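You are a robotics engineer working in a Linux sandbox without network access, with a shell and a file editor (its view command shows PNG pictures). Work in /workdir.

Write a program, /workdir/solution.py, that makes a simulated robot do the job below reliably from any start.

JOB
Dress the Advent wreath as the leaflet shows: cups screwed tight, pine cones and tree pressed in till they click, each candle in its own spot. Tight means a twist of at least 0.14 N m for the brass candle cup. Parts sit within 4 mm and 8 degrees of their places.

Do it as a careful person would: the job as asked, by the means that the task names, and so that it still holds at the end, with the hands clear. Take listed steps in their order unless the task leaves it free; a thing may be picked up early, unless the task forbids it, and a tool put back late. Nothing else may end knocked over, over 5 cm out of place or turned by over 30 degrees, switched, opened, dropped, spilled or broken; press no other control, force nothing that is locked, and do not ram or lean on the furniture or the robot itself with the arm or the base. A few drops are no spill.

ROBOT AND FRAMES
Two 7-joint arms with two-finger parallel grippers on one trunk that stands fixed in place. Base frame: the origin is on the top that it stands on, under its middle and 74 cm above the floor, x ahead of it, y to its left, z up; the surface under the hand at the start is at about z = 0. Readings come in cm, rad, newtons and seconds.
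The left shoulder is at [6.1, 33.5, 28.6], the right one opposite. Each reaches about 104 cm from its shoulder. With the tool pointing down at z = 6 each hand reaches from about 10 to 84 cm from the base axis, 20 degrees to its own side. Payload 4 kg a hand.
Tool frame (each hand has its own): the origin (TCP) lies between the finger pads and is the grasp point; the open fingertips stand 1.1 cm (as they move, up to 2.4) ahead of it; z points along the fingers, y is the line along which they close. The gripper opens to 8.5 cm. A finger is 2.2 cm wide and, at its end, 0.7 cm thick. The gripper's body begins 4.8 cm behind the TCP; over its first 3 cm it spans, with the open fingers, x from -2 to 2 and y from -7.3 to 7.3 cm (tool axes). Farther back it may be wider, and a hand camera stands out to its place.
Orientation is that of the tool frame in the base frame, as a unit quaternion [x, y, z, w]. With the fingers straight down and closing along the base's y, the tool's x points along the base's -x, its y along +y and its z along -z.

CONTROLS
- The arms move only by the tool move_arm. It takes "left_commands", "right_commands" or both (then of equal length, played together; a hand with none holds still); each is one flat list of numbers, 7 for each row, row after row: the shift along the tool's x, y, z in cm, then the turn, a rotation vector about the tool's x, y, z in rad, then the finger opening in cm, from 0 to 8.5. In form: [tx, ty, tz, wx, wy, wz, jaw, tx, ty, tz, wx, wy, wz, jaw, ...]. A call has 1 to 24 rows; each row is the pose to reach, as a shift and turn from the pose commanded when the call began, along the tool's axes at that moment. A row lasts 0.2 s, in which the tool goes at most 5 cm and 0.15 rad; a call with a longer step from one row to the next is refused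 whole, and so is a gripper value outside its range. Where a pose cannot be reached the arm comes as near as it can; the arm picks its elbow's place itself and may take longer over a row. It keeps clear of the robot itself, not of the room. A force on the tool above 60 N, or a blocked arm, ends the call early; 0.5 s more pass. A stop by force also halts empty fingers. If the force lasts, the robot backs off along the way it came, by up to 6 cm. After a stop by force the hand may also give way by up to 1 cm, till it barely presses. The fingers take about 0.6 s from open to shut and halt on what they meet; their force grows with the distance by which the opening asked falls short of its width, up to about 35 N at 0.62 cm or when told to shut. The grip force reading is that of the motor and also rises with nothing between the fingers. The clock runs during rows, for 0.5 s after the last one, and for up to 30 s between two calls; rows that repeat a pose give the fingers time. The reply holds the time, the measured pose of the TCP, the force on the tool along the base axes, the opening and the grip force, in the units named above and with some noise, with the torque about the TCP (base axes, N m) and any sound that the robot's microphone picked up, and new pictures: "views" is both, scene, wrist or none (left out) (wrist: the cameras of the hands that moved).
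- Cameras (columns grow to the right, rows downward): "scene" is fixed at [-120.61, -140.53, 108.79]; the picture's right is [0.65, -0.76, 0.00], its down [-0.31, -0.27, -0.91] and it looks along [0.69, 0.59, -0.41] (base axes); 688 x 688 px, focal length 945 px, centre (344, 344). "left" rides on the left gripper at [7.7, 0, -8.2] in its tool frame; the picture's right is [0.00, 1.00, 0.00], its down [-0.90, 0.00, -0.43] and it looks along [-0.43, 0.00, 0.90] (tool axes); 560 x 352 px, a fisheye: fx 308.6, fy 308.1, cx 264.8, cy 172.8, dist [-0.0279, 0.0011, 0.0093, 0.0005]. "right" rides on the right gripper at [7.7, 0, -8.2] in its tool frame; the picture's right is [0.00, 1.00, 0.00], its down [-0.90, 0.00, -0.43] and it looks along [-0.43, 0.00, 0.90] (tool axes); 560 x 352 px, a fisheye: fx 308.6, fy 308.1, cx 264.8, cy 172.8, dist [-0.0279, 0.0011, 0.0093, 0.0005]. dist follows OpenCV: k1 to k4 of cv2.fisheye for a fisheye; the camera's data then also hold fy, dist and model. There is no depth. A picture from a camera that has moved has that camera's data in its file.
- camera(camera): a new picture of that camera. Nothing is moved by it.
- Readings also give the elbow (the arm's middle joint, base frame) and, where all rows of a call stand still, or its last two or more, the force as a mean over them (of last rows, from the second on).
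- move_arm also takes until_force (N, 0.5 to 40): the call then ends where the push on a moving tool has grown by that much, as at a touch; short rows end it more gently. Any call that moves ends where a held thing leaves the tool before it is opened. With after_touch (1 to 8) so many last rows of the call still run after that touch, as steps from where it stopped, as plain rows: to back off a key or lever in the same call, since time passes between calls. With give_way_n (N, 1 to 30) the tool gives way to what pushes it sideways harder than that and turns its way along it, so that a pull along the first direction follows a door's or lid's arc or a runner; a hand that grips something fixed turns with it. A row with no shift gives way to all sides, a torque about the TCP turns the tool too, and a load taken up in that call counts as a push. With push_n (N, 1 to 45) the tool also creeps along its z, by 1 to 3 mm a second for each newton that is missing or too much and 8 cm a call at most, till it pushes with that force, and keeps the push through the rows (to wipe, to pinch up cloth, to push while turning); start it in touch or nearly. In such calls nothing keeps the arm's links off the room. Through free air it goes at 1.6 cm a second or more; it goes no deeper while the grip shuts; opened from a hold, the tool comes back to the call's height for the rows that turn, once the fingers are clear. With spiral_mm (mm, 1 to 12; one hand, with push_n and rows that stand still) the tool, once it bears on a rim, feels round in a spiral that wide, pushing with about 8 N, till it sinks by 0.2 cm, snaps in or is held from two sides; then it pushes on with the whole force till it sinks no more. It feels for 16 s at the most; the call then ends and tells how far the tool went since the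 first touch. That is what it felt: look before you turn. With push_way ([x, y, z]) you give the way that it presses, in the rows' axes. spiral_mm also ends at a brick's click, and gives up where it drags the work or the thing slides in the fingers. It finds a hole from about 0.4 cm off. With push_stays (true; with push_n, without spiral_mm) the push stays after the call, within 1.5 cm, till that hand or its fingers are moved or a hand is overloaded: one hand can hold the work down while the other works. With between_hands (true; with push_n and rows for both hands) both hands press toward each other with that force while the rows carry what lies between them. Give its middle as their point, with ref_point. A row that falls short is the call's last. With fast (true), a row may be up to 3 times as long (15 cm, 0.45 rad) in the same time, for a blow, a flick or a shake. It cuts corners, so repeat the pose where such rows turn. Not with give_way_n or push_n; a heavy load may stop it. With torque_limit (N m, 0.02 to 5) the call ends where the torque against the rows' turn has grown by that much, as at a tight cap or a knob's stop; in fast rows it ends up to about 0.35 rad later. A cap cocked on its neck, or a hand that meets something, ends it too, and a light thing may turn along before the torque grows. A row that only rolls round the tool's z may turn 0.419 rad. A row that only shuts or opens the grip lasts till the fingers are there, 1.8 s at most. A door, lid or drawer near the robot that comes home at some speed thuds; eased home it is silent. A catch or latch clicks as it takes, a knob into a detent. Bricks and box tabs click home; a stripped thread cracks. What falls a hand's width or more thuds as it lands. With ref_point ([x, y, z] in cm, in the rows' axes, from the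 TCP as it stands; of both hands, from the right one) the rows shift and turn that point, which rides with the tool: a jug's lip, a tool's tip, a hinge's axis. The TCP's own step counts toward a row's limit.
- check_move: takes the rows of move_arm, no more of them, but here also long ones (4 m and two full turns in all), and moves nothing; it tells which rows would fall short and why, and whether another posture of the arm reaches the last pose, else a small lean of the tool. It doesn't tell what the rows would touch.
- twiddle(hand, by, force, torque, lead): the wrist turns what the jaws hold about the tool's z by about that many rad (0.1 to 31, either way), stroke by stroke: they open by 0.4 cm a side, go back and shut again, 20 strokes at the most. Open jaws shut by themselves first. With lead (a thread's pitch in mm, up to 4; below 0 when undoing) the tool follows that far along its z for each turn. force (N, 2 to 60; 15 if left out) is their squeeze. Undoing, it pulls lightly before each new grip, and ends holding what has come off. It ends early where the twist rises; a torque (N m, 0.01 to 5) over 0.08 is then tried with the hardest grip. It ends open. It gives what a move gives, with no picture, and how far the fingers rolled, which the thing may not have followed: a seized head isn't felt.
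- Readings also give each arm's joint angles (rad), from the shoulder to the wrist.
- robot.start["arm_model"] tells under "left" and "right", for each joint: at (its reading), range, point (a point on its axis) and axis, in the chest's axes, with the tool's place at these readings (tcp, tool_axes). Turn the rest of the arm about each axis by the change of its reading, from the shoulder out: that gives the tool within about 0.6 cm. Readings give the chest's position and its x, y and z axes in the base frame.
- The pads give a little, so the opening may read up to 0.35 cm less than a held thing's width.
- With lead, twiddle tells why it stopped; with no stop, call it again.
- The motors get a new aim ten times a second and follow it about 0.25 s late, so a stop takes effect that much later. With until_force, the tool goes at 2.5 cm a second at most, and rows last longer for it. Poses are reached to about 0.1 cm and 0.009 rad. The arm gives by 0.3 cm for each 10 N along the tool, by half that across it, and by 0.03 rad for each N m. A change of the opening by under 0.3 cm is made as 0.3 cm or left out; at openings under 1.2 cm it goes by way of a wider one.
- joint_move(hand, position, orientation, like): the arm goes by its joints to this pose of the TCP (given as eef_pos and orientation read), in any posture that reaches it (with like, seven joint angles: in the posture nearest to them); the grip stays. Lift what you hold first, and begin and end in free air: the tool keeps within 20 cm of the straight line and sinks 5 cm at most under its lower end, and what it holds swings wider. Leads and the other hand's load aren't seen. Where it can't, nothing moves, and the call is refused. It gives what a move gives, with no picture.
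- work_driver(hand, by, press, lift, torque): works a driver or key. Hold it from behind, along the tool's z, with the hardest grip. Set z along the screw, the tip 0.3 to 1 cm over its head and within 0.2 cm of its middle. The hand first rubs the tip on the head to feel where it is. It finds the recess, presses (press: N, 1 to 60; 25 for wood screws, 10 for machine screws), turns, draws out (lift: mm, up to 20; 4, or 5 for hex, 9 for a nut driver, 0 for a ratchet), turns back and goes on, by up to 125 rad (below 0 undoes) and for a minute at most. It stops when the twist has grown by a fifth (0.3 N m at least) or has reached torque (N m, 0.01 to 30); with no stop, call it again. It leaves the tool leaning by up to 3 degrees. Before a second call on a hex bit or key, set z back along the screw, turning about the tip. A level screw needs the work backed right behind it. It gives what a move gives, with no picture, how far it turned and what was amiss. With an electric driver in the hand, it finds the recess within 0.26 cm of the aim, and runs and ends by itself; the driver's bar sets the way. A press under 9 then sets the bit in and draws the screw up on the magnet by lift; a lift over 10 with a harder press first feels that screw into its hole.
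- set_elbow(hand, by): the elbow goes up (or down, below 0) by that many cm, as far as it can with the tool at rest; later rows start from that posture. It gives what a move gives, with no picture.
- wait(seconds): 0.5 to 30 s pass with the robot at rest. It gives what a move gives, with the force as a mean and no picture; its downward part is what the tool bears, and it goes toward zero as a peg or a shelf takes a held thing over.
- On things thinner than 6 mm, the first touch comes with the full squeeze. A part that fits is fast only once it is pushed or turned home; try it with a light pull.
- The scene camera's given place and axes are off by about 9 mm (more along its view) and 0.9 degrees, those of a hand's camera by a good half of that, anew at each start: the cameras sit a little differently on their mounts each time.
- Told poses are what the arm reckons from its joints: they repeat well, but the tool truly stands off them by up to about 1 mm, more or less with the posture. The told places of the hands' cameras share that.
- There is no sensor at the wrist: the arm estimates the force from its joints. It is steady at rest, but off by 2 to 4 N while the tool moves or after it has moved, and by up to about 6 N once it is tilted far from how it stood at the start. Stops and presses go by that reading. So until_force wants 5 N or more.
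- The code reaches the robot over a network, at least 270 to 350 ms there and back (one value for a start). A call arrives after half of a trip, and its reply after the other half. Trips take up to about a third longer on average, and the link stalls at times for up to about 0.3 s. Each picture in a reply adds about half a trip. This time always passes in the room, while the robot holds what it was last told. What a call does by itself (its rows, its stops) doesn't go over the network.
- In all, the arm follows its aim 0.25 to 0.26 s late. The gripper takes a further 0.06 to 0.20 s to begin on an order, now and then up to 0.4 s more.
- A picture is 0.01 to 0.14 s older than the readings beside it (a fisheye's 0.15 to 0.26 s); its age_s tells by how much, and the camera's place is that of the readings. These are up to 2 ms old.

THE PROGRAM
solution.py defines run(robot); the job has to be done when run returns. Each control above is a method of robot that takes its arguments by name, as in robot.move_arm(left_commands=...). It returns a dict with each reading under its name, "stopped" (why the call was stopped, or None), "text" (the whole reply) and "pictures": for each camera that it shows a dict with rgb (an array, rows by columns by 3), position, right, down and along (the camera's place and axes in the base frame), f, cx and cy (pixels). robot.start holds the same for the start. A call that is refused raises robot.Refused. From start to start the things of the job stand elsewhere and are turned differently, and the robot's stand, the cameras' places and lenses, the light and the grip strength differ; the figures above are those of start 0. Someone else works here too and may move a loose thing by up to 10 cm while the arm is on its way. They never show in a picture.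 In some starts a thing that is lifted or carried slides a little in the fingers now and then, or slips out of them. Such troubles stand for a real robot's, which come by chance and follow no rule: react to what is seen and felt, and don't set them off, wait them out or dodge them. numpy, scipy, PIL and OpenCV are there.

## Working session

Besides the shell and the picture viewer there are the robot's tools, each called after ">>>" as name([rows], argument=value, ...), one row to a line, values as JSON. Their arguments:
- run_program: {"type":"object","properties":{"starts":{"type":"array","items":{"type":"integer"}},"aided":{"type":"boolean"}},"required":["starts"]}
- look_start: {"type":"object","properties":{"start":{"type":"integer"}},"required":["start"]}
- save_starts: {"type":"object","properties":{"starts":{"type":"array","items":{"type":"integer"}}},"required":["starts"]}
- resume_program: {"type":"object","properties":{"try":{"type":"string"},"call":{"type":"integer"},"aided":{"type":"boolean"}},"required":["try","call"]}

Start 0 reads:
clock: 0.0
left_eef_pos: [44.64, 10.98, 28.87]
left_orientation: [0.0, 1.0, 0.0, 0.0]
left_wrist_force: [0.0, 0.0, 0.0]
left_torque: [0.0, 0.0, 0.0]
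left_finger_gap: 8.52
left_finger_force: 0.1
left_joint angles: [0.14, 0.4, -0.555, 1.482, 0.213, 1.321, 2.429]
left_elbow: [22.0, 31.41, 67.51]
right_eef_pos: [53.08, -41.33, 29.49]
right_orientation: [0.0, 1.0, 0.0, 0.001]
right_wrist_force: [0.0, 0.0, 0.0]
right_torque: [0.0, 0.0, 0.0]
right_finger_gap: 8.52
right_finger_force: 0.2
right_joint angles: [0.412, 0.539, 1.002, 1.391, -0.452, 1.452, -2.566]
right_elbow: [26.49, -24.89, 64.4]
chest position: [0.0, -0.0, 28.58]
chest axes: [[1.0, 0.0004, 0.0], [-0.0004, 1.0, 0.0], [0.0, 0.0, 1.0]]
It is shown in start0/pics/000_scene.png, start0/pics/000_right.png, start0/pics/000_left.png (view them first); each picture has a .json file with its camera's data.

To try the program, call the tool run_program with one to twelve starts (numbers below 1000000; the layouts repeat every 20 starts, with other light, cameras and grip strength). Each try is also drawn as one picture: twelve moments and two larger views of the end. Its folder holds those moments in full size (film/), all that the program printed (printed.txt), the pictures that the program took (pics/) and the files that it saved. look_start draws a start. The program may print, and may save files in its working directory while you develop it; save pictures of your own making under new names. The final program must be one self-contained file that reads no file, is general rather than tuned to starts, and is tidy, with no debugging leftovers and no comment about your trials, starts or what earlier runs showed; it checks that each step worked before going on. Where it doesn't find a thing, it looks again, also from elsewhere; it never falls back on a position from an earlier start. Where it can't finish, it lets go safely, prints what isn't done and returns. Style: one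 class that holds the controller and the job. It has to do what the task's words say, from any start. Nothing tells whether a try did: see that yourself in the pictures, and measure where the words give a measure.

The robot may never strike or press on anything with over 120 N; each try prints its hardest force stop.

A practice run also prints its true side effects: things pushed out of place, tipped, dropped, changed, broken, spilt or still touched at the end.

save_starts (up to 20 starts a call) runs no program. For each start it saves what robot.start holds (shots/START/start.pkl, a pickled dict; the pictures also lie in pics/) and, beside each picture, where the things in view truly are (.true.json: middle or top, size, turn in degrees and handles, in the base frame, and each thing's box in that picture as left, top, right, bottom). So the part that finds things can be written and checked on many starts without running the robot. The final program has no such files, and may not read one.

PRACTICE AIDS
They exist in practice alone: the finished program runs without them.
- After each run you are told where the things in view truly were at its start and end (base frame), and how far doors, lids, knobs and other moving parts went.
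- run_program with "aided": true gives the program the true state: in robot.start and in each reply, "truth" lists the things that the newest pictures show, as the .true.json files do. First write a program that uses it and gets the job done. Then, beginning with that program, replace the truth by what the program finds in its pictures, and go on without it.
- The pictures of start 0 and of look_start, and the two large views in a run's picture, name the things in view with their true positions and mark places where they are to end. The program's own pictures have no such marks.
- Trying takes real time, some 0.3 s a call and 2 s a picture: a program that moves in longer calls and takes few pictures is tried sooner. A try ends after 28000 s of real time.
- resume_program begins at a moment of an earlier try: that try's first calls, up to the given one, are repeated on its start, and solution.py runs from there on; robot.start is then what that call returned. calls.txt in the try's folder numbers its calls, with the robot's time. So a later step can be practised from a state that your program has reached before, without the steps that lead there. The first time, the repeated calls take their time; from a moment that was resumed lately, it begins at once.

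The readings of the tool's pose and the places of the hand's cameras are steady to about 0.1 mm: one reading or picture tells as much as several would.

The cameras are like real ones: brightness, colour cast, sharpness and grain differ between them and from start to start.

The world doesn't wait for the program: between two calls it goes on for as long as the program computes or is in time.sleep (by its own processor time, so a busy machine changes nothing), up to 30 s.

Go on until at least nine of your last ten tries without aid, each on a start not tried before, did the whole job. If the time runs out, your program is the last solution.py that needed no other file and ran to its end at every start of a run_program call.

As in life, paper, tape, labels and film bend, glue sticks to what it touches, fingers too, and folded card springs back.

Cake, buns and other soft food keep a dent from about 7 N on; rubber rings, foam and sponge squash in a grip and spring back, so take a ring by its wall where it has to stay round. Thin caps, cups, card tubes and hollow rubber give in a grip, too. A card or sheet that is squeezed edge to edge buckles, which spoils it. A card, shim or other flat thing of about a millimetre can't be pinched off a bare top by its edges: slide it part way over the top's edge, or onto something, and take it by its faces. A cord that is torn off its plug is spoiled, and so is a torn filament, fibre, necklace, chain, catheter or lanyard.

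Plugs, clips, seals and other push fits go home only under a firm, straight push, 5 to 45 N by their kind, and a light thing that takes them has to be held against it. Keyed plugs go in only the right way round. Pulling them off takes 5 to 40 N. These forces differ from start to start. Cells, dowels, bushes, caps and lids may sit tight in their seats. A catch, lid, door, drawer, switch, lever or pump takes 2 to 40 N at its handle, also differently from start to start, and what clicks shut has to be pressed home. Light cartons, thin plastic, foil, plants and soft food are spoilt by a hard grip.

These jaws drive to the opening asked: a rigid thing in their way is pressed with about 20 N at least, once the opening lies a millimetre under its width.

```bash
cd /workdir && ls -laR . | head -50 && cat start0/pics/*.json && nproc && free -g
```

```text
.:
total 16
drwxr-xr-x  4 agent agent 4096 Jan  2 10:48 .
drwxr-xr-x 22 root  root  4096 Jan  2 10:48 ..
drwxr-xr-x  2 agent agent 4096 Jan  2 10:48 pics
drwxr-xr-x  3 agent agent 4096 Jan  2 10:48 start0

./pics:
total 8
drwxr-xr-x 2 agent agent 4096 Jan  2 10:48 .
drwxr-xr-x 4 agent agent 4096 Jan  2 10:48 ..

./start0:
total 12
drwxr-xr-x 3 agent agent 4096 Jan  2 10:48 .
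drwxr-xr-x 4 agent agent 4096 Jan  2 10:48 ..
drwxr-xr-x 2 agent agent 4096 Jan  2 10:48 pics

./start0/pics:
total 1132
drwxr-xr-x 2 agent agent   4096 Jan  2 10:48 .
drwxr-xr-x 3 agent agent   4096 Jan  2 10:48 ..
-rw-r--r-- 1 agent agent    270 Jan  1  1970 000_left.json
-rw-r--r-- 1 agent agent 287479 Jan  1  1970 000_left.png
-rw-r--r-- 1 agent agent    269 Jan  1  1970 000_right.json
-rw-r--r-- 1 agent agent 209883 Jan  1  1970 000_right.png
-rw-r--r-- 1 agent agent    200 Jan  1  1970 000_scene.json
-rw-r--r-- 1 agent agent 633839 Jan  1  1970 000_scene.png
{"position": [36.98, 10.99, 37.03], "right": [0.0008, 1.0, -0.0002], "down": [0.9021, -0.0007, 0.4315], "along": [0.4315, -0.0004, -0.9021], "f": 308.6, "cx": 264.8, "cy": 172.8, "fy": 308.1, "dist": [-0.0279, 0.0011, 0.0093, 0.0005], "model": "fisheye", "age_s": 0.176}{"position": [45.43, -41.43, 37.67], "right": [0.0006, 1.0, 0.0008], "down": [0.9018, -0.0009, 0.4321], "along": [0.4321, 0.0005, -0.9018], "f": 308.6, "cx": 264.8, "cy": 172.8, "fy": 308.1, "dist": [-0.0279, 0.0011, 0.0093, 0.0005], "model": "fisheye", "age_s": 0.165}{"position": [-120.61, -140.53, 108.79], "right": [0.6491, -0.7607, 0.0], "down": [-0.3123, -0.2664, -0.9119], "along": [0.6937, 0.5918, -0.4105], "f": 945.1, "cx": 344.0, "cy": 344.0, "age_s": 0.111}2
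               total        used        free      shared  buff/cache   available
Mem:               3           0           3           0           0           3
Swap:              0           0           0
```

View /workdir/start0/pics/000_scene.png

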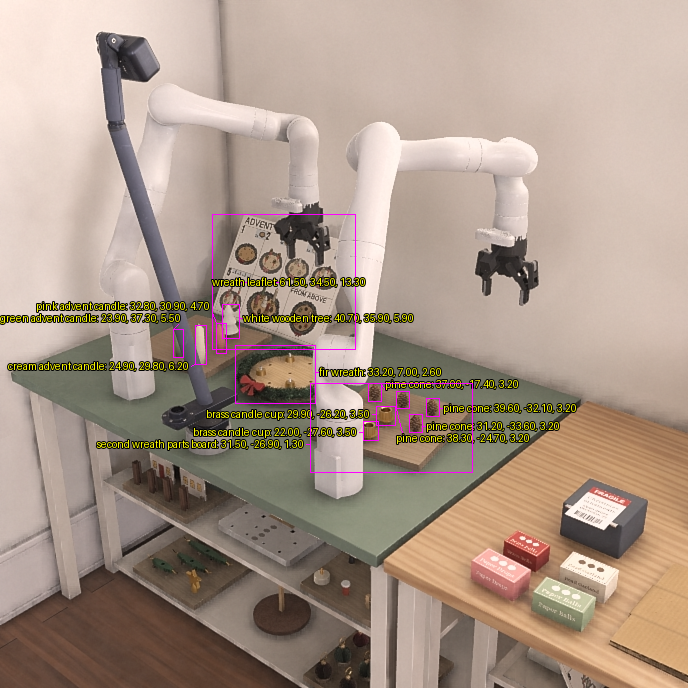

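View /workdir/start0/pics/000_right.png

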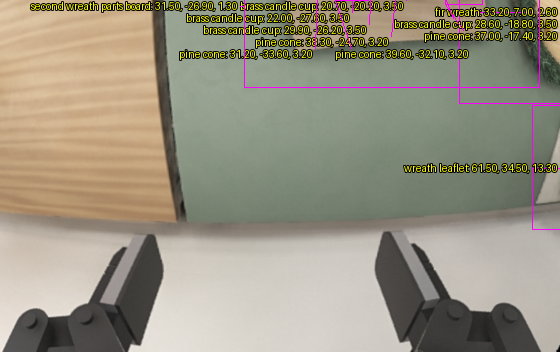

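View /workdir/start0/pics/000_left.png

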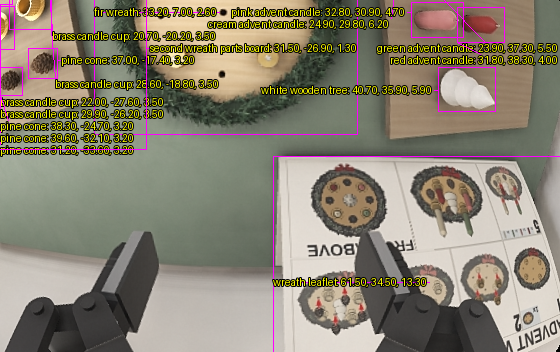

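>>> save_starts(starts=[0,1,2,3,4,5,6,7,8,9,10,11,12,13,14,15,16,17,18,19])

```text
shots/0: start.pkl, pics/000_scene.true.json, pics/000_right.true.json, pics/000_left.true.json
shots/1: start.pkl, pics/000_scene.true.json, pics/000_right.true.json, pics/000_left.true.json
shots/2: start.pkl, pics/000_scene.true.json, pics/000_right.true.json, pics/000_left.true.json
shots/3: start.pkl, pics/000_scene.true.json, pics/000_right.true.json, pics/000_left.true.json
shots/4: start.pkl, pics/000_scene.true.json, pics/000_right.true.json, pics/000_left.true.json
shots/5: start.pkl, pics/000_scene.true.json, pics/000_right.true.json, pics/000_left.true.json
shots/6: start.pkl, pics/000_scene.true.json, pics/000_right.true.json, pics/000_left.true.json
shots/7: start.pkl, pics/000_scene.true.json, pics/000_right.true.json, pics/000_left.true.json
shots/8: start.pkl, pics/000_scene.true.json, pics/000_right.true.json, pics/000_left.true.json
shots/9: start.pkl, pics/000_scene.true.json, pics/000_right.true.json, pics/000_left.true.json
shots/10: start.pkl, pics/000_scene.true.json, pics/000_right.true.json, pics/000_left.true.json
shots/11: start.pkl, pics/000_scene.true.json, pics/000_right.true.json, pics/000_left.true.json
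shots/12: start.pkl, pics/000_scene.true.json, pics/000_right.true.json, pics/000_left.true.json
shots/13: start.pkl, pics/000_scene.true.json, pics/000_right.true.json, pics/000_left.true.json
shots/14: start.pkl, pics/000_scene.true.json, pics/000_right.true.json, pics/000_left.true.json
shots/15: start.pkl, pics/000_scene.true.json, pics/000_right.true.json, pics/000_left.true.json
shots/16: start.pkl, pics/000_scene.true.json, pics/000_right.true.json, pics/000_left.true.json
shots/17: start.pkl, pics/000_scene.true.json, pics/000_right.true.json, pics/000_left.true.json
shots/18: start.pkl, pics/000_scene.true.json, pics/000_right.true.json, pics/000_left.true.json
shots/19: start.pkl, pics/000_scene.true.json, pics/000_right.true.json, pics/000_left.true.json
```

>>> look_start(start=1)

```text
clock: 0.0
left_eef_pos: [43.47, 15.01, 29.39]
left_orientation: [0.0, 1.0, 0.0, 0.0]
left_wrist_force: [0.0, 0.0, 0.0]
left_torque: [0.0, 0.0, 0.0]
left_finger_gap: 8.53
left_finger_force: 0.0
left_joint angles: [-0.031, 0.344, -0.661, 1.562, 0.216, 1.309, 2.484]
left_elbow: [19.81, 34.12, 68.3]
right_eef_pos: [36.21, -28.29, 34.58]
right_orientation: [-0.001, 1.0, 0.0, 0.001]
right_wrist_force: [0.0, 0.0, 0.0]
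right_torque: [0.0, 0.0, 0.0]
right_finger_gap: 8.53
right_finger_force: 0.0
right_joint angles: [2.0, -0.553, 1.199, 1.772, 0.511, 1.587, 2.295]
right_elbow: [15.81, -52.31, 64.7]
chest position: [-0.01, 0.01, 28.59]
chest axes: [[1.0, 0.0, 0.0], [0.0, 1.0, 0.0], [0.0, 0.0, 1.0]]
pictures: runs/002_start1/pics/000_scene.png, runs/002_start1/pics/000_right.png, runs/002_start1/pics/000_left.png
```

```bash
cd /workdir && ls -R shots/0 runs && python3 -c "
import json
for c in ['scene','left','right']:
    d=json.load(open(f'shots/0/pics/000_{c}.true.json'))
    print(c)
    for x in (d if isinstance(d,list) else d.items()): print('  ',x)
import pickle
s=pickle.load(open('shots/0/start.pkl','rb'))
for k,v in s.items():
    if k!='pictures': print(k,repr(v))
print({k:{a:(b if a!='rgb' else b.shape) for a,b in v.items()} for k,v in s['pictures'].items()})
"; python3 -c "
import sys,cv2,scipy,numpy;print(sys.version,cv2.__version__,scipy.__version__,numpy.__version__)"; pip list 2>/dev/null
```

```text
runs:
002_start1

runs/002_start1:
pics

runs/002_start1/pics:
000_left.json
000_left.png
000_right.json
000_right.png
000_scene.json
000_scene.png

shots/0:
pics
start.pkl

shots/0/pics:
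000_left.json
000_left.png
000_left.true.json
000_right.json
000_right.png
000_right.true.json
000_scene.json
000_scene.png
000_scene.true.json
scene
   ('time_s', 0.0)
   ('things', [{'name': 'fir wreath', 'centre': [33.2, 7.0, 2.6], 'size': [28.4, 29.4, 5.5], 'yaw': -92.0, 'tilt': 0, 'foot_top_z': [-0.2, 5.4], 'box': [235, 345, 315, 403]}, {'name': 'cream advent candle', 'centre': [24.9, 29.8, 6.2], 'size': [2.2, 2.2, 12.0], 'yaw': -83.0, 'tilt': 0, 'foot_top_z': [0.2, 12.2], 'box': [195, 325, 206, 364]}, {'name': 'green advent candle', 'centre': [23.9, 37.3, 5.5], 'size': [2.2, 2.2, 10.5], 'yaw': -83.0, 'tilt': 0, 'foot_top_z': [0.2, 10.7], 'box': [173, 329, 183, 357]}, {'name': 'pink advent candle', 'centre': [32.8, 30.9, 4.7], 'size': [2.2, 2.2, 9.0], 'yaw': -83.0, 'tilt': 0, 'foot_top_z': [0.2, 9.2], 'box': [216, 323, 226, 353]}, {'name': 'red advent candle', 'centre': [31.8, 38.3, 4.0], 'size': [2.2, 2.2, 7.5], 'yaw': -83.0, 'tilt': 0, 'foot_top_z': [0.2, 7.7]}, {'name': 'brass candle cup', 'centre': [20.7, -20.2, 3.5], 'size': [4.2, 4.2, 3.4], 'yaw': -80.0, 'tilt': 0, 'foot_top_z': [1.8, 5.2]}, {'name': 'brass candle cup', 'centre': [22.0, -27.6, 3.5], 'size': [4.2, 4.2, 3.4], 'yaw': -80.0, 'tilt': 0, 'foot_top_z': [1.8, 5.2], 'box': [363, 421, 378, 440]}, {'name': 'brass candle cup', 'centre': [28.6, -18.8, 3.5], 'size': [4.2, 4.2, 3.4], 'yaw': -80.0, 'tilt': 0, 'foot_top_z': [1.8, 5.2]}, {'name': 'brass candle cup', 'centre': [29.9, -26.2, 3.5], 'size': [4.2, 4.2, 3.4], 'yaw': -80.0, 'tilt': 0, 'foot_top_z': [1.8, 5.2], 'box': [376, 406, 395, 425]}, {'name': 'pine cone', 'centre': [37.0, -17.4, 3.2], 'size': [3.2, 3.2, 5.6], 'yaw': -80.0, 'tilt': 0, 'foot_top_z': [0.4, 6.0], 'box': [368, 383, 381, 401]}, {'name': 'pine cone', 'centre': [38.3, -24.7, 3.2], 'size':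 [3.2, 3.2, 5.6], 'yaw': -80.0, 'tilt': 0, 'foot_top_z': [0.4, 6.0], 'box': [396, 391, 409, 408]}, {'name': 'pine cone', 'centre': [39.6, -32.1, 3.2], 'size': [3.2, 3.2, 5.6], 'yaw': -80.0, 'tilt': 0, 'foot_top_z': [0.4, 6.0], 'box': [426, 398, 439, 416]}, {'name': 'pine cone', 'centre': [31.2, -33.6, 3.2], 'size': [3.2, 3.2, 5.6], 'yaw': -80.0, 'tilt': 0, 'foot_top_z': [0.4, 6.0], 'box': [409, 414, 422, 432]}, {'name': 'white wooden tree', 'centre': [40.7, 35.9, 5.9], 'size': [4.8, 4.8, 11.0], 'yaw': -83.0, 'tilt': 0, 'foot_top_z': [0.4, 11.4], 'box': [222, 304, 239, 338]}, {'name': 'wreath leaflet', 'centre': [61.5, 34.5, 13.3], 'size': [42.0, 19.3, 26.5], 'yaw': -90.0, 'tilt': 0, 'foot_top_z': [0.0, 26.5], 'box': [212, 214, 355, 349]}, {'name': 'second wreath parts board', 'centre': [31.5, -26.9, 1.3], 'size': [27.0, 28.0, 2.6], 'yaw': -80.0, 'tilt': 0, 'foot_top_z': [0.0, 2.6], 'box': [310, 383, 472, 472]}])
left
   ('time_s', 0.0)
   ('things', [{'name': 'fir wreath', 'centre': [33.2, 7.0, 2.6], 'size': [28.4, 29.4, 5.5], 'yaw': -92.0, 'tilt': 0, 'foot_top_z': [-0.2, 5.4], 'box': [94, -104, 357, 134]}, {'name': 'cream advent candle', 'centre': [24.9, 29.8, 6.2], 'size': [2.2, 2.2, 12.0], 'yaw': -83.0, 'tilt': 0, 'foot_top_z': [0.2, 12.2], 'box': [395, -83, 485, -12]}, {'name': 'green advent candle', 'centre': [23.9, 37.3, 5.5], 'size': [2.2, 2.2, 10.5], 'yaw': -83.0, 'tilt': 0, 'foot_top_z': [0.2, 10.7], 'box': [443, -72, 528, -1]}, {'name': 'pink advent candle', 'centre': [32.8, 30.9, 4.7], 'size': [2.2, 2.2, 9.0], 'yaw': -83.0, 'tilt': 0, 'foot_top_z': [0.2, 9.2], 'box': [411, 2, 463, 37]}, {'name': 'red advent candle', 'centre': [31.8, 38.3, 4.0], 'size': [2.2, 2.2, 7.5], 'yaw': -83.0, 'tilt': 0, 'foot_top_z': [0.2, 7.7], 'box': [457, 7, 504, 42]}, {'name': 'brass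 candle cup', 'centre': [20.7, -20.2, 3.5], 'size': [4.2, 4.2, 3.4], 'yaw': -80.0, 'tilt': 0, 'foot_top_z': [1.8, 5.2], 'box': [-2, -72, 48, -20]}, {'name': 'brass candle cup', 'centre': [22.0, -27.6, 3.5], 'size': [4.2, 4.2, 3.4], 'yaw': -80.0, 'tilt': 0, 'foot_top_z': [1.8, 5.2], 'box': [-34, -48, 12, 4]}, {'name': 'brass candle cup', 'centre': [28.6, -18.8, 3.5], 'size': [4.2, 4.2, 3.4], 'yaw': -80.0, 'tilt': 0, 'foot_top_z': [1.8, 5.2], 'box': [9, -16, 51, 29]}, {'name': 'brass candle cup', 'centre': [29.9, -26.2, 3.5], 'size': [4.2, 4.2, 3.4], 'yaw': -80.0, 'tilt': 0, 'foot_top_z': [1.8, 5.2], 'box': [-22, 6, 14, 49]}, {'name': 'pine cone', 'centre': [37.0, -17.4, 3.2], 'size': [3.2, 3.2, 5.6], 'yaw': -80.0, 'tilt': 0, 'foot_top_z': [0.4, 6.0], 'box': [28, 48, 57, 78]}, {'name': 'pine cone', 'centre': [38.3, -24.7, 3.2], 'size': [3.2, 3.2, 5.6], 'yaw': -80.0, 'tilt': 0, 'foot_top_z': [0.4, 6.0], 'box': [-5, 67, 22, 95]}, {'name': 'pine cone', 'centre': [39.6, -32.1, 3.2], 'size': [3.2, 3.2, 5.6], 'yaw': -80.0, 'tilt': 0, 'foot_top_z': [0.4, 6.0], 'box': [-31, 83, -6, 108]}, {'name': 'pine cone', 'centre': [31.2, -33.6, 3.2], 'size': [3.2, 3.2, 5.6], 'yaw': -80.0, 'tilt': 0, 'foot_top_z': [0.4, 6.0], 'box': [-46, 30, -16, 62]}, {'name': 'white wooden tree', 'centre': [40.7, 35.9, 5.9], 'size': [4.8, 4.8, 11.0], 'yaw': -83.0, 'tilt': 0, 'foot_top_z': [0.4, 11.4], 'box': [438, 67, 495, 111]}, {'name': 'wreath leaflet', 'centre': [61.5, 34.5, 13.3], 'size': [42.0, 19.3, 26.5], 'yaw': -90.0, 'tilt': 0, 'foot_top_z': [0.0, 26.5], 'box': [273, 156, 593, 409]}, {'name': 'second wreath parts board', 'centre': [31.5, -26.9, 1.3], 'size': [27.0, 28.0, 2.6], 'yaw': -80.0, 'tilt': 0, 'foot_top_z': [0.0, 2.6], 'box': [-80, -113, 146, 149]}])
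right
   ('time_s', 0.0)
   ('things', [{'name': 'fir wreath', 'centre': [33.2, 7.0, 2.6], 'size': [28.4, 29.4, 5.5], 'yaw': -92.0, 'tilt': 0, 'foot_top_z': [-0.2, 5.4], 'box': [459, -118, 606, 103]}, {'name': 'cream advent candle', 'centre': [24.9, 29.8, 6.2], 'size': [2.2, 2.2, 12.0], 'yaw': -83.0, 'tilt': 0, 'foot_top_z': [0.2, 12.2]}, {'name': 'green advent candle', 'centre': [23.9, 37.3, 5.5], 'size': [2.2, 2.2, 10.5], 'yaw': -83.0, 'tilt': 0, 'foot_top_z': [0.2, 10.7]}, {'name': 'pink advent candle', 'centre': [32.8, 30.9, 4.7], 'size': [2.2, 2.2, 9.0], 'yaw': -83.0, 'tilt': 0, 'foot_top_z': [0.2, 9.2]}, {'name': 'red advent candle', 'centre': [31.8, 38.3, 4.0], 'size': [2.2, 2.2, 7.5], 'yaw': -83.0, 'tilt': 0, 'foot_top_z': [0.2, 7.7]}, {'name': 'brass candle cup', 'centre': [20.7, -20.2, 3.5], 'size': [4.2, 4.2, 3.4], 'yaw': -80.0, 'tilt': 0, 'foot_top_z': [1.8, 5.2], 'box': [410, -152, 471, -105]}, {'name': 'brass candle cup', 'centre': [22.0, -27.6, 3.5], 'size': [4.2, 4.2, 3.4], 'yaw': -80.0, 'tilt': 0, 'foot_top_z': [1.8, 5.2], 'box': [356, -161, 413, -116]}, {'name': 'brass candle cup', 'centre': [28.6, -18.8, 3.5], 'size': [4.2, 4.2, 3.4], 'yaw': -80.0, 'tilt': 0, 'foot_top_z': [1.8, 5.2], 'box': [425, -102, 481, -51]}, {'name': 'brass candle cup', 'centre': [29.9, -26.2, 3.5], 'size': [4.2, 4.2, 3.4], 'yaw': -80.0, 'tilt': 0, 'foot_top_z': [1.8, 5.2], 'box': [373, -105, 425, -60]}, {'name': 'pine cone', 'centre': [37.0, -17.4, 3.2], 'size': [3.2, 3.2, 5.6], 'yaw': -80.0, 'tilt': 0, 'foot_top_z': [0.4, 6.0], 'box': [445, -31, 482, 4]}, {'name': 'pine cone', 'centre': [38.3, -24.7, 3.2], 'size': [3.2, 3.2, 5.6], 'yaw': -80.0, 'tilt': 0, 'foot_top_z': [0.4, 6.0], 'box': [395, -32, 429, -1]}, {'name': 'pine cone', 'centre': [39.6, -32.1, 3.2], 'size': [3.2, 3.2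, 5.6], 'yaw': -80.0, 'tilt': 0, 'foot_top_z': [0.4, 6.0], 'box': [335, -29, 368, 0]}, {'name': 'pine cone', 'centre': [31.2, -33.6, 3.2], 'size': [3.2, 3.2, 5.6], 'yaw': -80.0, 'tilt': 0, 'foot_top_z': [0.4, 6.0], 'box': [319, -98, 353, -69]}, {'name': 'white wooden tree', 'centre': [40.7, 35.9, 5.9], 'size': [4.8, 4.8, 11.0], 'yaw': -83.0, 'tilt': 0, 'foot_top_z': [0.4, 11.4]}, {'name': 'wreath leaflet', 'centre': [61.5, 34.5, 13.3], 'size': [42.0, 19.3, 26.5], 'yaw': -90.0, 'tilt': 0, 'foot_top_z': [0.0, 26.5], 'box': [532, 105, 609, 229]}, {'name': 'second wreath parts board', 'centre': [31.5, -26.9, 1.3], 'size': [27.0, 28.0, 2.6], 'yaw': -80.0, 'tilt': 0, 'foot_top_z': [0.0, 2.6], 'box': [244, -172, 539, 87]}])
stopped None
text 'clock: 0.0\nleft_eef_pos: [44.64, 10.98, 28.87]\nleft_orientation: [0.0, 1.0, 0.0, 0.0]\nleft_wrist_force: [0.0, 0.0, 0.0]\nleft_torque: [0.0, 0.0, 0.0]\nleft_finger_gap: 8.52\nleft_finger_force: 0.1\nleft_joint angles: [0.14, 0.4, -0.555, 1.482, 0.213, 1.321, 2.429]\nleft_elbow: [22.0, 31.41, 67.51]\nright_eef_pos: [53.08, -41.33, 29.49]\nright_orientation: [0.0, 1.0, 0.0, 0.001]\nright_wrist_force: [0.0, 0.0, 0.0]\nright_torque: [0.0, 0.0, 0.0]\nright_finger_gap: 8.52\nright_finger_force: 0.2\nright_joint angles: [0.412, 0.539, 1.002, 1.391, -0.452, 1.452, -2.566]\nright_elbow: [26.49, -24.89, 64.4]\nchest position: [0.0, -0.0, 28.58]\nchest axes: [[1.0, 0.0004, 0.0], [-0.0004, 1.0, 0.0], [0.0, 0.0, 1.0]]'
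clock 0.0
left_eef_pos [44.64, 10.98, 28.87]
left_orientation [0.0, 1.0, 0.0, 0.0]
left_wrist_force [0.0, 0.0, 0.0]
left_torque [0.0, 0.0, 0.0]
left_finger_gap 8.52
left_finger_force 0.1
left_joint angles [0.14, 0.4, -0.555, 1.482, 0.213, 1.321, 2.429]
left_elbow [22.0, 31.41, 67.51]
right_eef_pos [53.08, -41.33, 29.49]
right_orientation [0.0, 1.0, 0.0, 0.001]
right_wrist_force [0.0, 0.0, 0.0]
right_torque [0.0, 0.0, 0.0]
right_finger_gap 8.52
right_finger_force 0.2
right_joint angles [0.412, 0.539, 1.002, 1.391, -0.452, 1.452, -2.566]
right_elbow [26.49, -24.89, 64.4]
chest position [0.0, -0.0, 28.58]
chest axes [[1.0, 0.0004, 0.0], [-0.0004, 1.0, 0.0], [0.0, 0.0, 1.0]]
arm_model {'left': {'at': [0.13928, 0.39985, -0.55571, 1.48196, 0.21345, 1.32034, 2.42915], 'range': [[-3.05433, 3.05433], [-2.19911, 2.19911], [-3.05433, 3.05433], [0.03491, 2.53073], [-3.05433, 3.05433], [-2.04204, 2.04204], [-3.05433, 3.05433]], 'point': [[6.0, 33.0, -12.83], [6.07, 33.53, 0.0], [14.27, 33.03, 19.38], [22.0, 31.4, 38.89], [36.9, 17.7, 33.86], [44.65, 10.98, 31.24], [44.64, 10.96, 14.49]], 'axis': [[0.0, 0.0, -1.0], [0.1389, 0.9903, 0.0], [0.3855, -0.0541, 0.9211], [0.5992, 0.7738, -0.2054], [0.7331, -0.6334, -0.2476], [0.6538, 0.7567, 0.0], [0.0001, -0.0002, -1.0]], 'slides': [False, False, False, False, False, False, False], 'tcp': [44.65, 10.96, 0.29], 'tool_axes': [[-1.0, 0.0001, -0.0001], [0.0001, 1.0, -0.0002], [0.0001, -0.0002, -1.0]]}, 'right': {'at': [0.4126, 0.53896, 1.00199, 1.39015, -0.45134, 1.45211, -2.56633], 'range': [[-3.05433, 3.05433], [-2.19911, 2.19911], [-3.05433, 3.05433], [0.03491, 2.53073], [-3.05433, 3.05433], [-2.04204, 2.04204], [-3.05433, 3.05433]], 'point': [[6.0, -33.0, -12.83], [6.22, -33.49, 0.0], [16.36, -29.75, 18.06], [26.54, -24.92, 35.84], [44.19,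 -35.67, 33.11], [53.03, -41.38, 31.86], [53.06, -41.36, 15.12]], 'axis': [[0.0, 0.0, 1.0], [-0.401, 0.9161, 0.0], [-0.4701, -0.2058, -0.8583], [0.4465, 0.7834, -0.4324], [-0.8334, 0.54, 0.1177], [0.5438, 0.8392, 0.0008], [-0.001, -0.0002, 1.0]], 'slides': [False, False, False, False, False, False, False], 'tcp': [53.07, -41.36, 0.91], 'tool_axes': [[-1.0, -0.0002, -0.001], [-0.0002, 1.0, 0.0002], [0.001, 0.0002, -1.0]]}}
{'scene': {'position': array([-120.61, -140.53,  108.79]), 'right': array([ 0.6491, -0.7607,  0.    ]), 'down': array([-0.3123, -0.2664, -0.9119]), 'along': array([ 0.6937,  0.5918, -0.4105]), 'f': 945.1, 'cx': 344.0, 'cy': 344.0, 'age_s': 0.111, 'rgb': (688, 688, 3)}, 'right': {'position': array([ 45.43, -41.43,  37.67]), 'right': array([6.e-04, 1.e+00, 8.e-04]), 'down': array([ 9.018e-01, -9.000e-04,  4.321e-01]), 'along': array([ 4.321e-01,  5.000e-04, -9.018e-01]), 'f': 308.6, 'cx': 264.8, 'cy': 172.8, 'fy': 308.1, 'dist': array([-0.0279,  0.0011,  0.0093,  0.0005]), 'model': 'fisheye', 'age_s': 0.165, 'rgb': (352, 560, 3)}, 'left': {'position': array([36.98, 10.99, 37.03]), 'right': array([ 8.e-04,  1.e+00, -2.e-04]), 'down': array([ 9.021e-01, -7.000e-04,  4.315e-01]), 'along': array([ 4.315e-01, -4.000e-04, -9.021e-01]), 'f': 308.6, 'cx': 264.8, 'cy': 172.8, 'fy': 308.1, 'dist': array([-0.0279,  0.0011,  0.0093,  0.0005]), 'model': 'fisheye', 'age_s': 0.176, 'rgb': (352, 560, 3)}}
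3.13.15 (main, Aug  5 2026, 12:25:43) [GCC 15.3.0] 4.12.0 1.16.1 2.3.5
```

View /workdir/runs/002_start1/pics/000_scene.png

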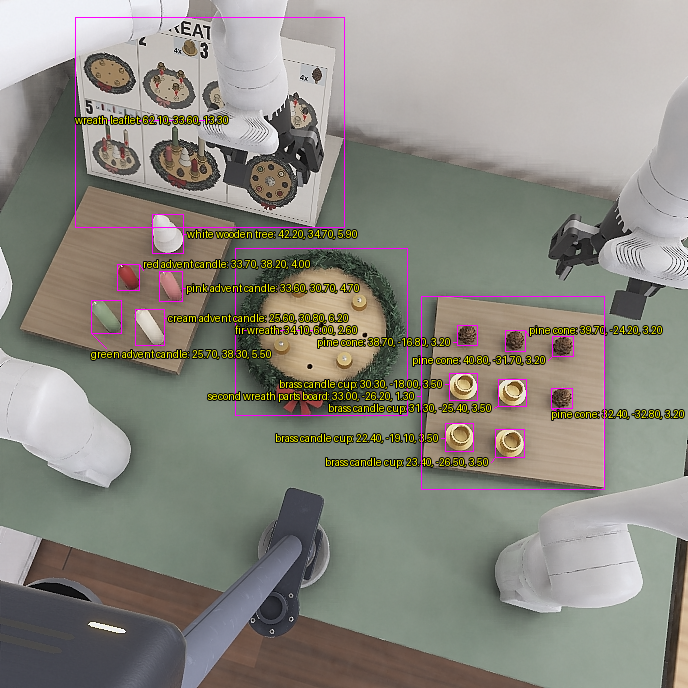

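```bash
cd /workdir && python3 -c "
import json,pickle,numpy as np,cv2
ims=[]
for s in range(20):
    st=pickle.load(open(f'shots/{s}/start.pkl','rb'))
    T={}
    for c in ['scene','left','right']:
        for t in json.load(open(f'shots/{s}/pics/000_{c}.true.json'))['things']:
            T[(t['name'],tuple(t['centre']))]=t
    print(s,'scene',st['pictures']['scene']['position'],st['pictures']['scene']['f'],'L',st['left_eef_pos'],'R',st['right_eef_pos'], st['chest position'])
    print('    ',' | '.join(f\"{k[0].split()[0]} {k[1][0]},{k[1][1]} y{t['yaw']:.0f}\" for k,t in T.items() if 'cup' not in k[0] and 'cone' not in k[0]))
    ims.append(cv2.resize(st['pictures']['scene']['rgb'],(400,400),interpolation=cv2.INTER_AREA))
m=np.vstack([np.hstack(ims[i*5:i*5+5]) for i in range(4)])
cv2.imwrite('pics/scenes.png',m[...,::-1])
"
```

```text
0 scene [-120.61 -140.53  108.79] 945.1 L [44.64, 10.98, 28.87] R [53.08, -41.33, 29.49] [0.0, -0.0, 28.58]
     fir 33.2,7.0 y-92 | cream 24.9,29.8 y-83 | green 23.9,37.3 y-83 | pink 32.8,30.9 y-83 | red 31.8,38.3 y-83 | white 40.7,35.9 y-83 | wreath 61.5,34.5 y-90 | second 31.5,-26.9 y-80
1 scene [ -6.4   -9.99 108.4 ] 714.0 L [43.47, 15.01, 29.39] R [36.21, -28.29, 34.58] [-0.01, 0.01, 28.59]
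     fir 34.1,6.0 y-88 | cream 25.6,30.8 y-90 | green 25.7,38.3 y-90 | pink 33.6,30.7 y-90 | red 33.7,38.2 y-90 | white 42.2,34.7 y-90 | wreath 62.1,33.6 y-90 | second 33.0,-26.2 y-82
2 scene [ -2.01 -80.    41.62] 710.0 L [42.7, 17.15, 25.83] R [48.94, -23.72, 27.73] [-0.01, 0.02, 28.58]
     fir 35.0,11.5 y-90 | cream 23.4,36.3 y-100 | green 24.6,43.7 y-100 | pink 31.2,35.0 y-100 | red 32.5,42.4 y-100 | white 40.3,37.5 y-100 | wreath 61.5,37.5 y-90 | second 30.7,-23.3 y-85
3 scene [ -54.62 -133.74   71.88] 945.1 L [36.75, 8.05, 34.45] R [46.62, -27.96, 30.75] [-0.01, -0.02, 28.58]
     fir 33.1,7.0 y-93 | cream 23.4,30.0 y-90 | green 23.4,37.5 y-90 | pink 31.4,30.0 y-90 | red 31.4,37.5 y-90 | white 39.9,34.0 y-90 | second 30.2,-24.8 y-93 | wreath 61.1,36.1 y-86
4 scene [ -87.04 -238.19   89.8 ] 945.1 L [43.82, 13.83, 33.34] R [41.11, -20.57, 34.01] [0.01, 0.01, 28.61]
     fir 34.8,7.5 y-91 | cream 23.5,30.9 y-87 | green 23.0,38.4 y-87 | pink 31.4,31.4 y-87 | red 31.0,38.9 y-87 | white 50.6,43.2 y-171 | second 31.7,-25.9 y-77 | wreath 61.1,32.0 y-89
5 scene [-29.84 -94.34  69.81] 945.1 L [42.76, 16.94, 25.94] R [48.33, -24.89, 31.31] [0.03, 0.01, 28.61]
     fir 35.0,11.2 y-93 | cream 25.5,35.0 y-90 | green 25.5,42.5 y-90 | pink 33.5,35.0 y-90 | red 33.5,42.5 y-90 | white 42.0,39.0 y-90 | wreath 61.5,37.5 y-90 | second 35.0,-21.3 y-87
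6 scene [ -9.47  -4.92 112.55] 747.4 L [44.85, 10.09, 27.35] R [48.03, -39.81, 26.13] [-0.01, -0.01, 28.59]
     fir 32.8,5.3 y-90 | cream 24.1,31.2 y-84 | green 23.4,38.7 y-84 | pink 32.1,32.0 y-84 | red 31.3,39.5 y-84 | white 40.1,36.8 y-84 | second 31.3,-28.1 y-105 | wreath 61.1,37.7 y-89
7 scene [-117.3  -146.     92.38] 945.1 L [45.51, 6.52, 25.37] R [44.68, -31.0, 25.19] [0.0, 0.01, 28.55]
     fir 33.8,6.3 y-89 | cream 26.1,30.7 y-71 | green 23.7,37.8 y-71 | pink 33.7,33.3 y-71 | red 31.3,40.4 y-71 | white 40.5,39.8 y-71 | second 33.2,-27.1 y-80 | wreath 61.5,32.5 y-90
8 scene [-9.94e+00 -7.00e-02  7.88e+01] 280.6 L [44.19, 12.65, 28.3] R [41.71, -19.28, 35.95] [0.01, -0.01, 28.58]
     fir 31.8,6.9 y-87 | cream 23.3,29.8 y-93 | green 23.7,37.3 y-93 | pink 31.3,29.4 y-93 | red 31.6,36.9 y-93 | white 40.0,33.0 y-93 | wreath 61.1,30.5 y-91 | second 32.7,-23.7 y-88
9 scene [-16.03 -46.6   87.45] 703.3 L [45.21, 8.52, 32.31] R [45.28, -30.07, 31.02] [0.0, 0.0, 28.59]
     fir 34.4,6.6 y-88 | cream 26.5,29.6 y-90 | green 26.4,37.1 y-90 | pink 34.5,29.7 y-90 | red 34.4,37.2 y-90 | white 43.0,33.8 y-90 | second 33.8,-27.1 y-87 | wreath 61.5,32.5 y-90
10 scene [-26.9  -63.55  58.4 ] 816.9 L [44.53, 11.3, 28.81] R [36.95, -27.36, 33.13] [-0.0, -0.02, 28.59]
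     fir 34.0,6.7 y-88 | cream 24.6,29.6 y-88 | green 24.3,37.1 y-88 | pink 32.6,29.9 y-88 | red 32.3,37.4 y-88 | white 41.0,34.2 y-88 | second 35.9,-28.7 y-90 | wreath 61.5,32.5 y-90
11 scene [ -71.96 -115.85   84.55] 945.1 L [53.84, 7.22, 28.66] R [46.11, -28.81, 29.02] [0.0, 0.01, 28.58]
     fir 34.8,6.4 y-92 | cream 23.1,27.8 y-86 | green 22.6,35.3 y-86 | pink 31.1,28.3 y-86 | red 48.7,26.6 y4 | white 39.3,32.9 y-86 | second 32.3,-26.4 y-91 | wreath 61.3,30.8 y-89
12 scene [-54.4  -86.32  51.34] 945.1 L [41.66, 19.47, 31.42] R [47.53, -26.52, 30.16] [0.0, 0.02, 28.58]
     fir 35.0,11.5 y-90 | cream 25.3,34.1 y-90 | green 25.3,41.6 y-90 | pink 33.3,34.0 y-90 | red 33.3,41.5 y-90 | white 41.8,38.0 y-90 | second 35.9,-23.2 y-83 | wreath 61.5,37.5 y-90
13 scene [ -5.48   4.75 109.95] 712.2 L [45.07, 9.09, 29.85] R [49.48, -34.68, 25.3] [-0.01, 0.0, 28.61]
     fir 33.2,6.3 y-90 | cream 24.1,31.6 y-93 | green 24.4,39.1 y-93 | pink 32.0,31.2 y-93 | red 32.4,38.7 y-93 | white 40.7,34.7 y-93 | second 35.8,-28.9 y-95 | wreath 60.9,33.5 y-89
14 scene [-24.31 -41.44  82.62] 793.1 L [44.37, 12.16, 28.2] R [49.91, -21.65, 27.16] [0.01, 0.03, 28.58]
     fir 27.2,11.2 y-90 | cream 18.6,32.8 y-88 | green 18.3,40.3 y-88 | pink 26.6,33.1 y-88 | red 43.6,32.1 y-69 | white 34.9,37.4 y-88 | second 29.7,-22.1 y-82 | wreath 56.5,37.5 y-90
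15 scene [ -83.41 -173.01   94.45] 945.1 L [43.61, 14.62, 34.01] R [36.75, -27.69, 33.63] [-0.01, 0.0, 28.59]
     fir 35.0,6.5 y-90 | cream 26.1,30.7 y-82 | green 25.0,38.1 y-82 | pink 34.0,31.9 y-82 | red 32.9,39.3 y-82 | white 41.8,37.1 y-82 | second 30.5,-27.2 y-96 | wreath 62.4,34.2 y-90
16 scene [ -5.5  -34.74  95.48] 711.7 L [42.77, 16.91, 33.11] R [44.39, -11.99, 33.73] [-0.01, -0.01, 28.56]
     fir 30.3,12.0 y-91 | cream 20.3,36.8 y-87 | green 19.9,44.3 y-87 | pink 28.3,37.2 y-87 | red 27.9,44.7 y-87 | white 36.6,41.6 y-87 | wreath 57.5,35.5 y-90 | second 28.9,-18.5 y-87
17 scene [-8.97 -0.83 79.62] 338.5 L [45.14, -8.75, 28.55] R [43.63, -61.3, 25.53] [0.01, -0.01, 28.57]
     fir 30.0,-3.5 y-90 | cream 18.5,19.2 y-90 | green 18.6,26.7 y-90 | pink 26.5,19.1 y-90 | red 26.6,26.6 y-90 | white 46.3,25.5 y98 | second 29.2,-36.0 y-82 | wreath 56.5,22.5 y-90
18 scene [ -93.35 -109.79   71.04] 945.1 L [45.76, 4.72, 36.2] R [49.27, -40.87, 25.54] [0.0, 0.0, 28.59]
     fir 31.6,7.0 y-93 | cream 24.0,28.5 y-90 | green 24.0,36.0 y-90 | pink 32.0,28.5 y-90 | red 32.0,36.0 y-90 | white 40.5,32.5 y-90 | second 34.4,-28.2 y-68 | wreath 60.4,29.8 y-90
19 scene [ -6.11 -17.74 107.49] 665.8 L [44.58, 11.24, 28.52] R [37.24, -26.9, 36.01] [0.0, 0.0, 28.57]
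     fir 34.1,6.9 y-93 | cream 23.9,31.8 y-93 | green 24.3,39.3 y-93 | pink 31.9,31.4 y-93 | red 48.8,33.8 y-147 | white 40.6,34.9 y-93 | wreath 61.5,32.5 y-90 | second 29.4,-25.4 y-88
```

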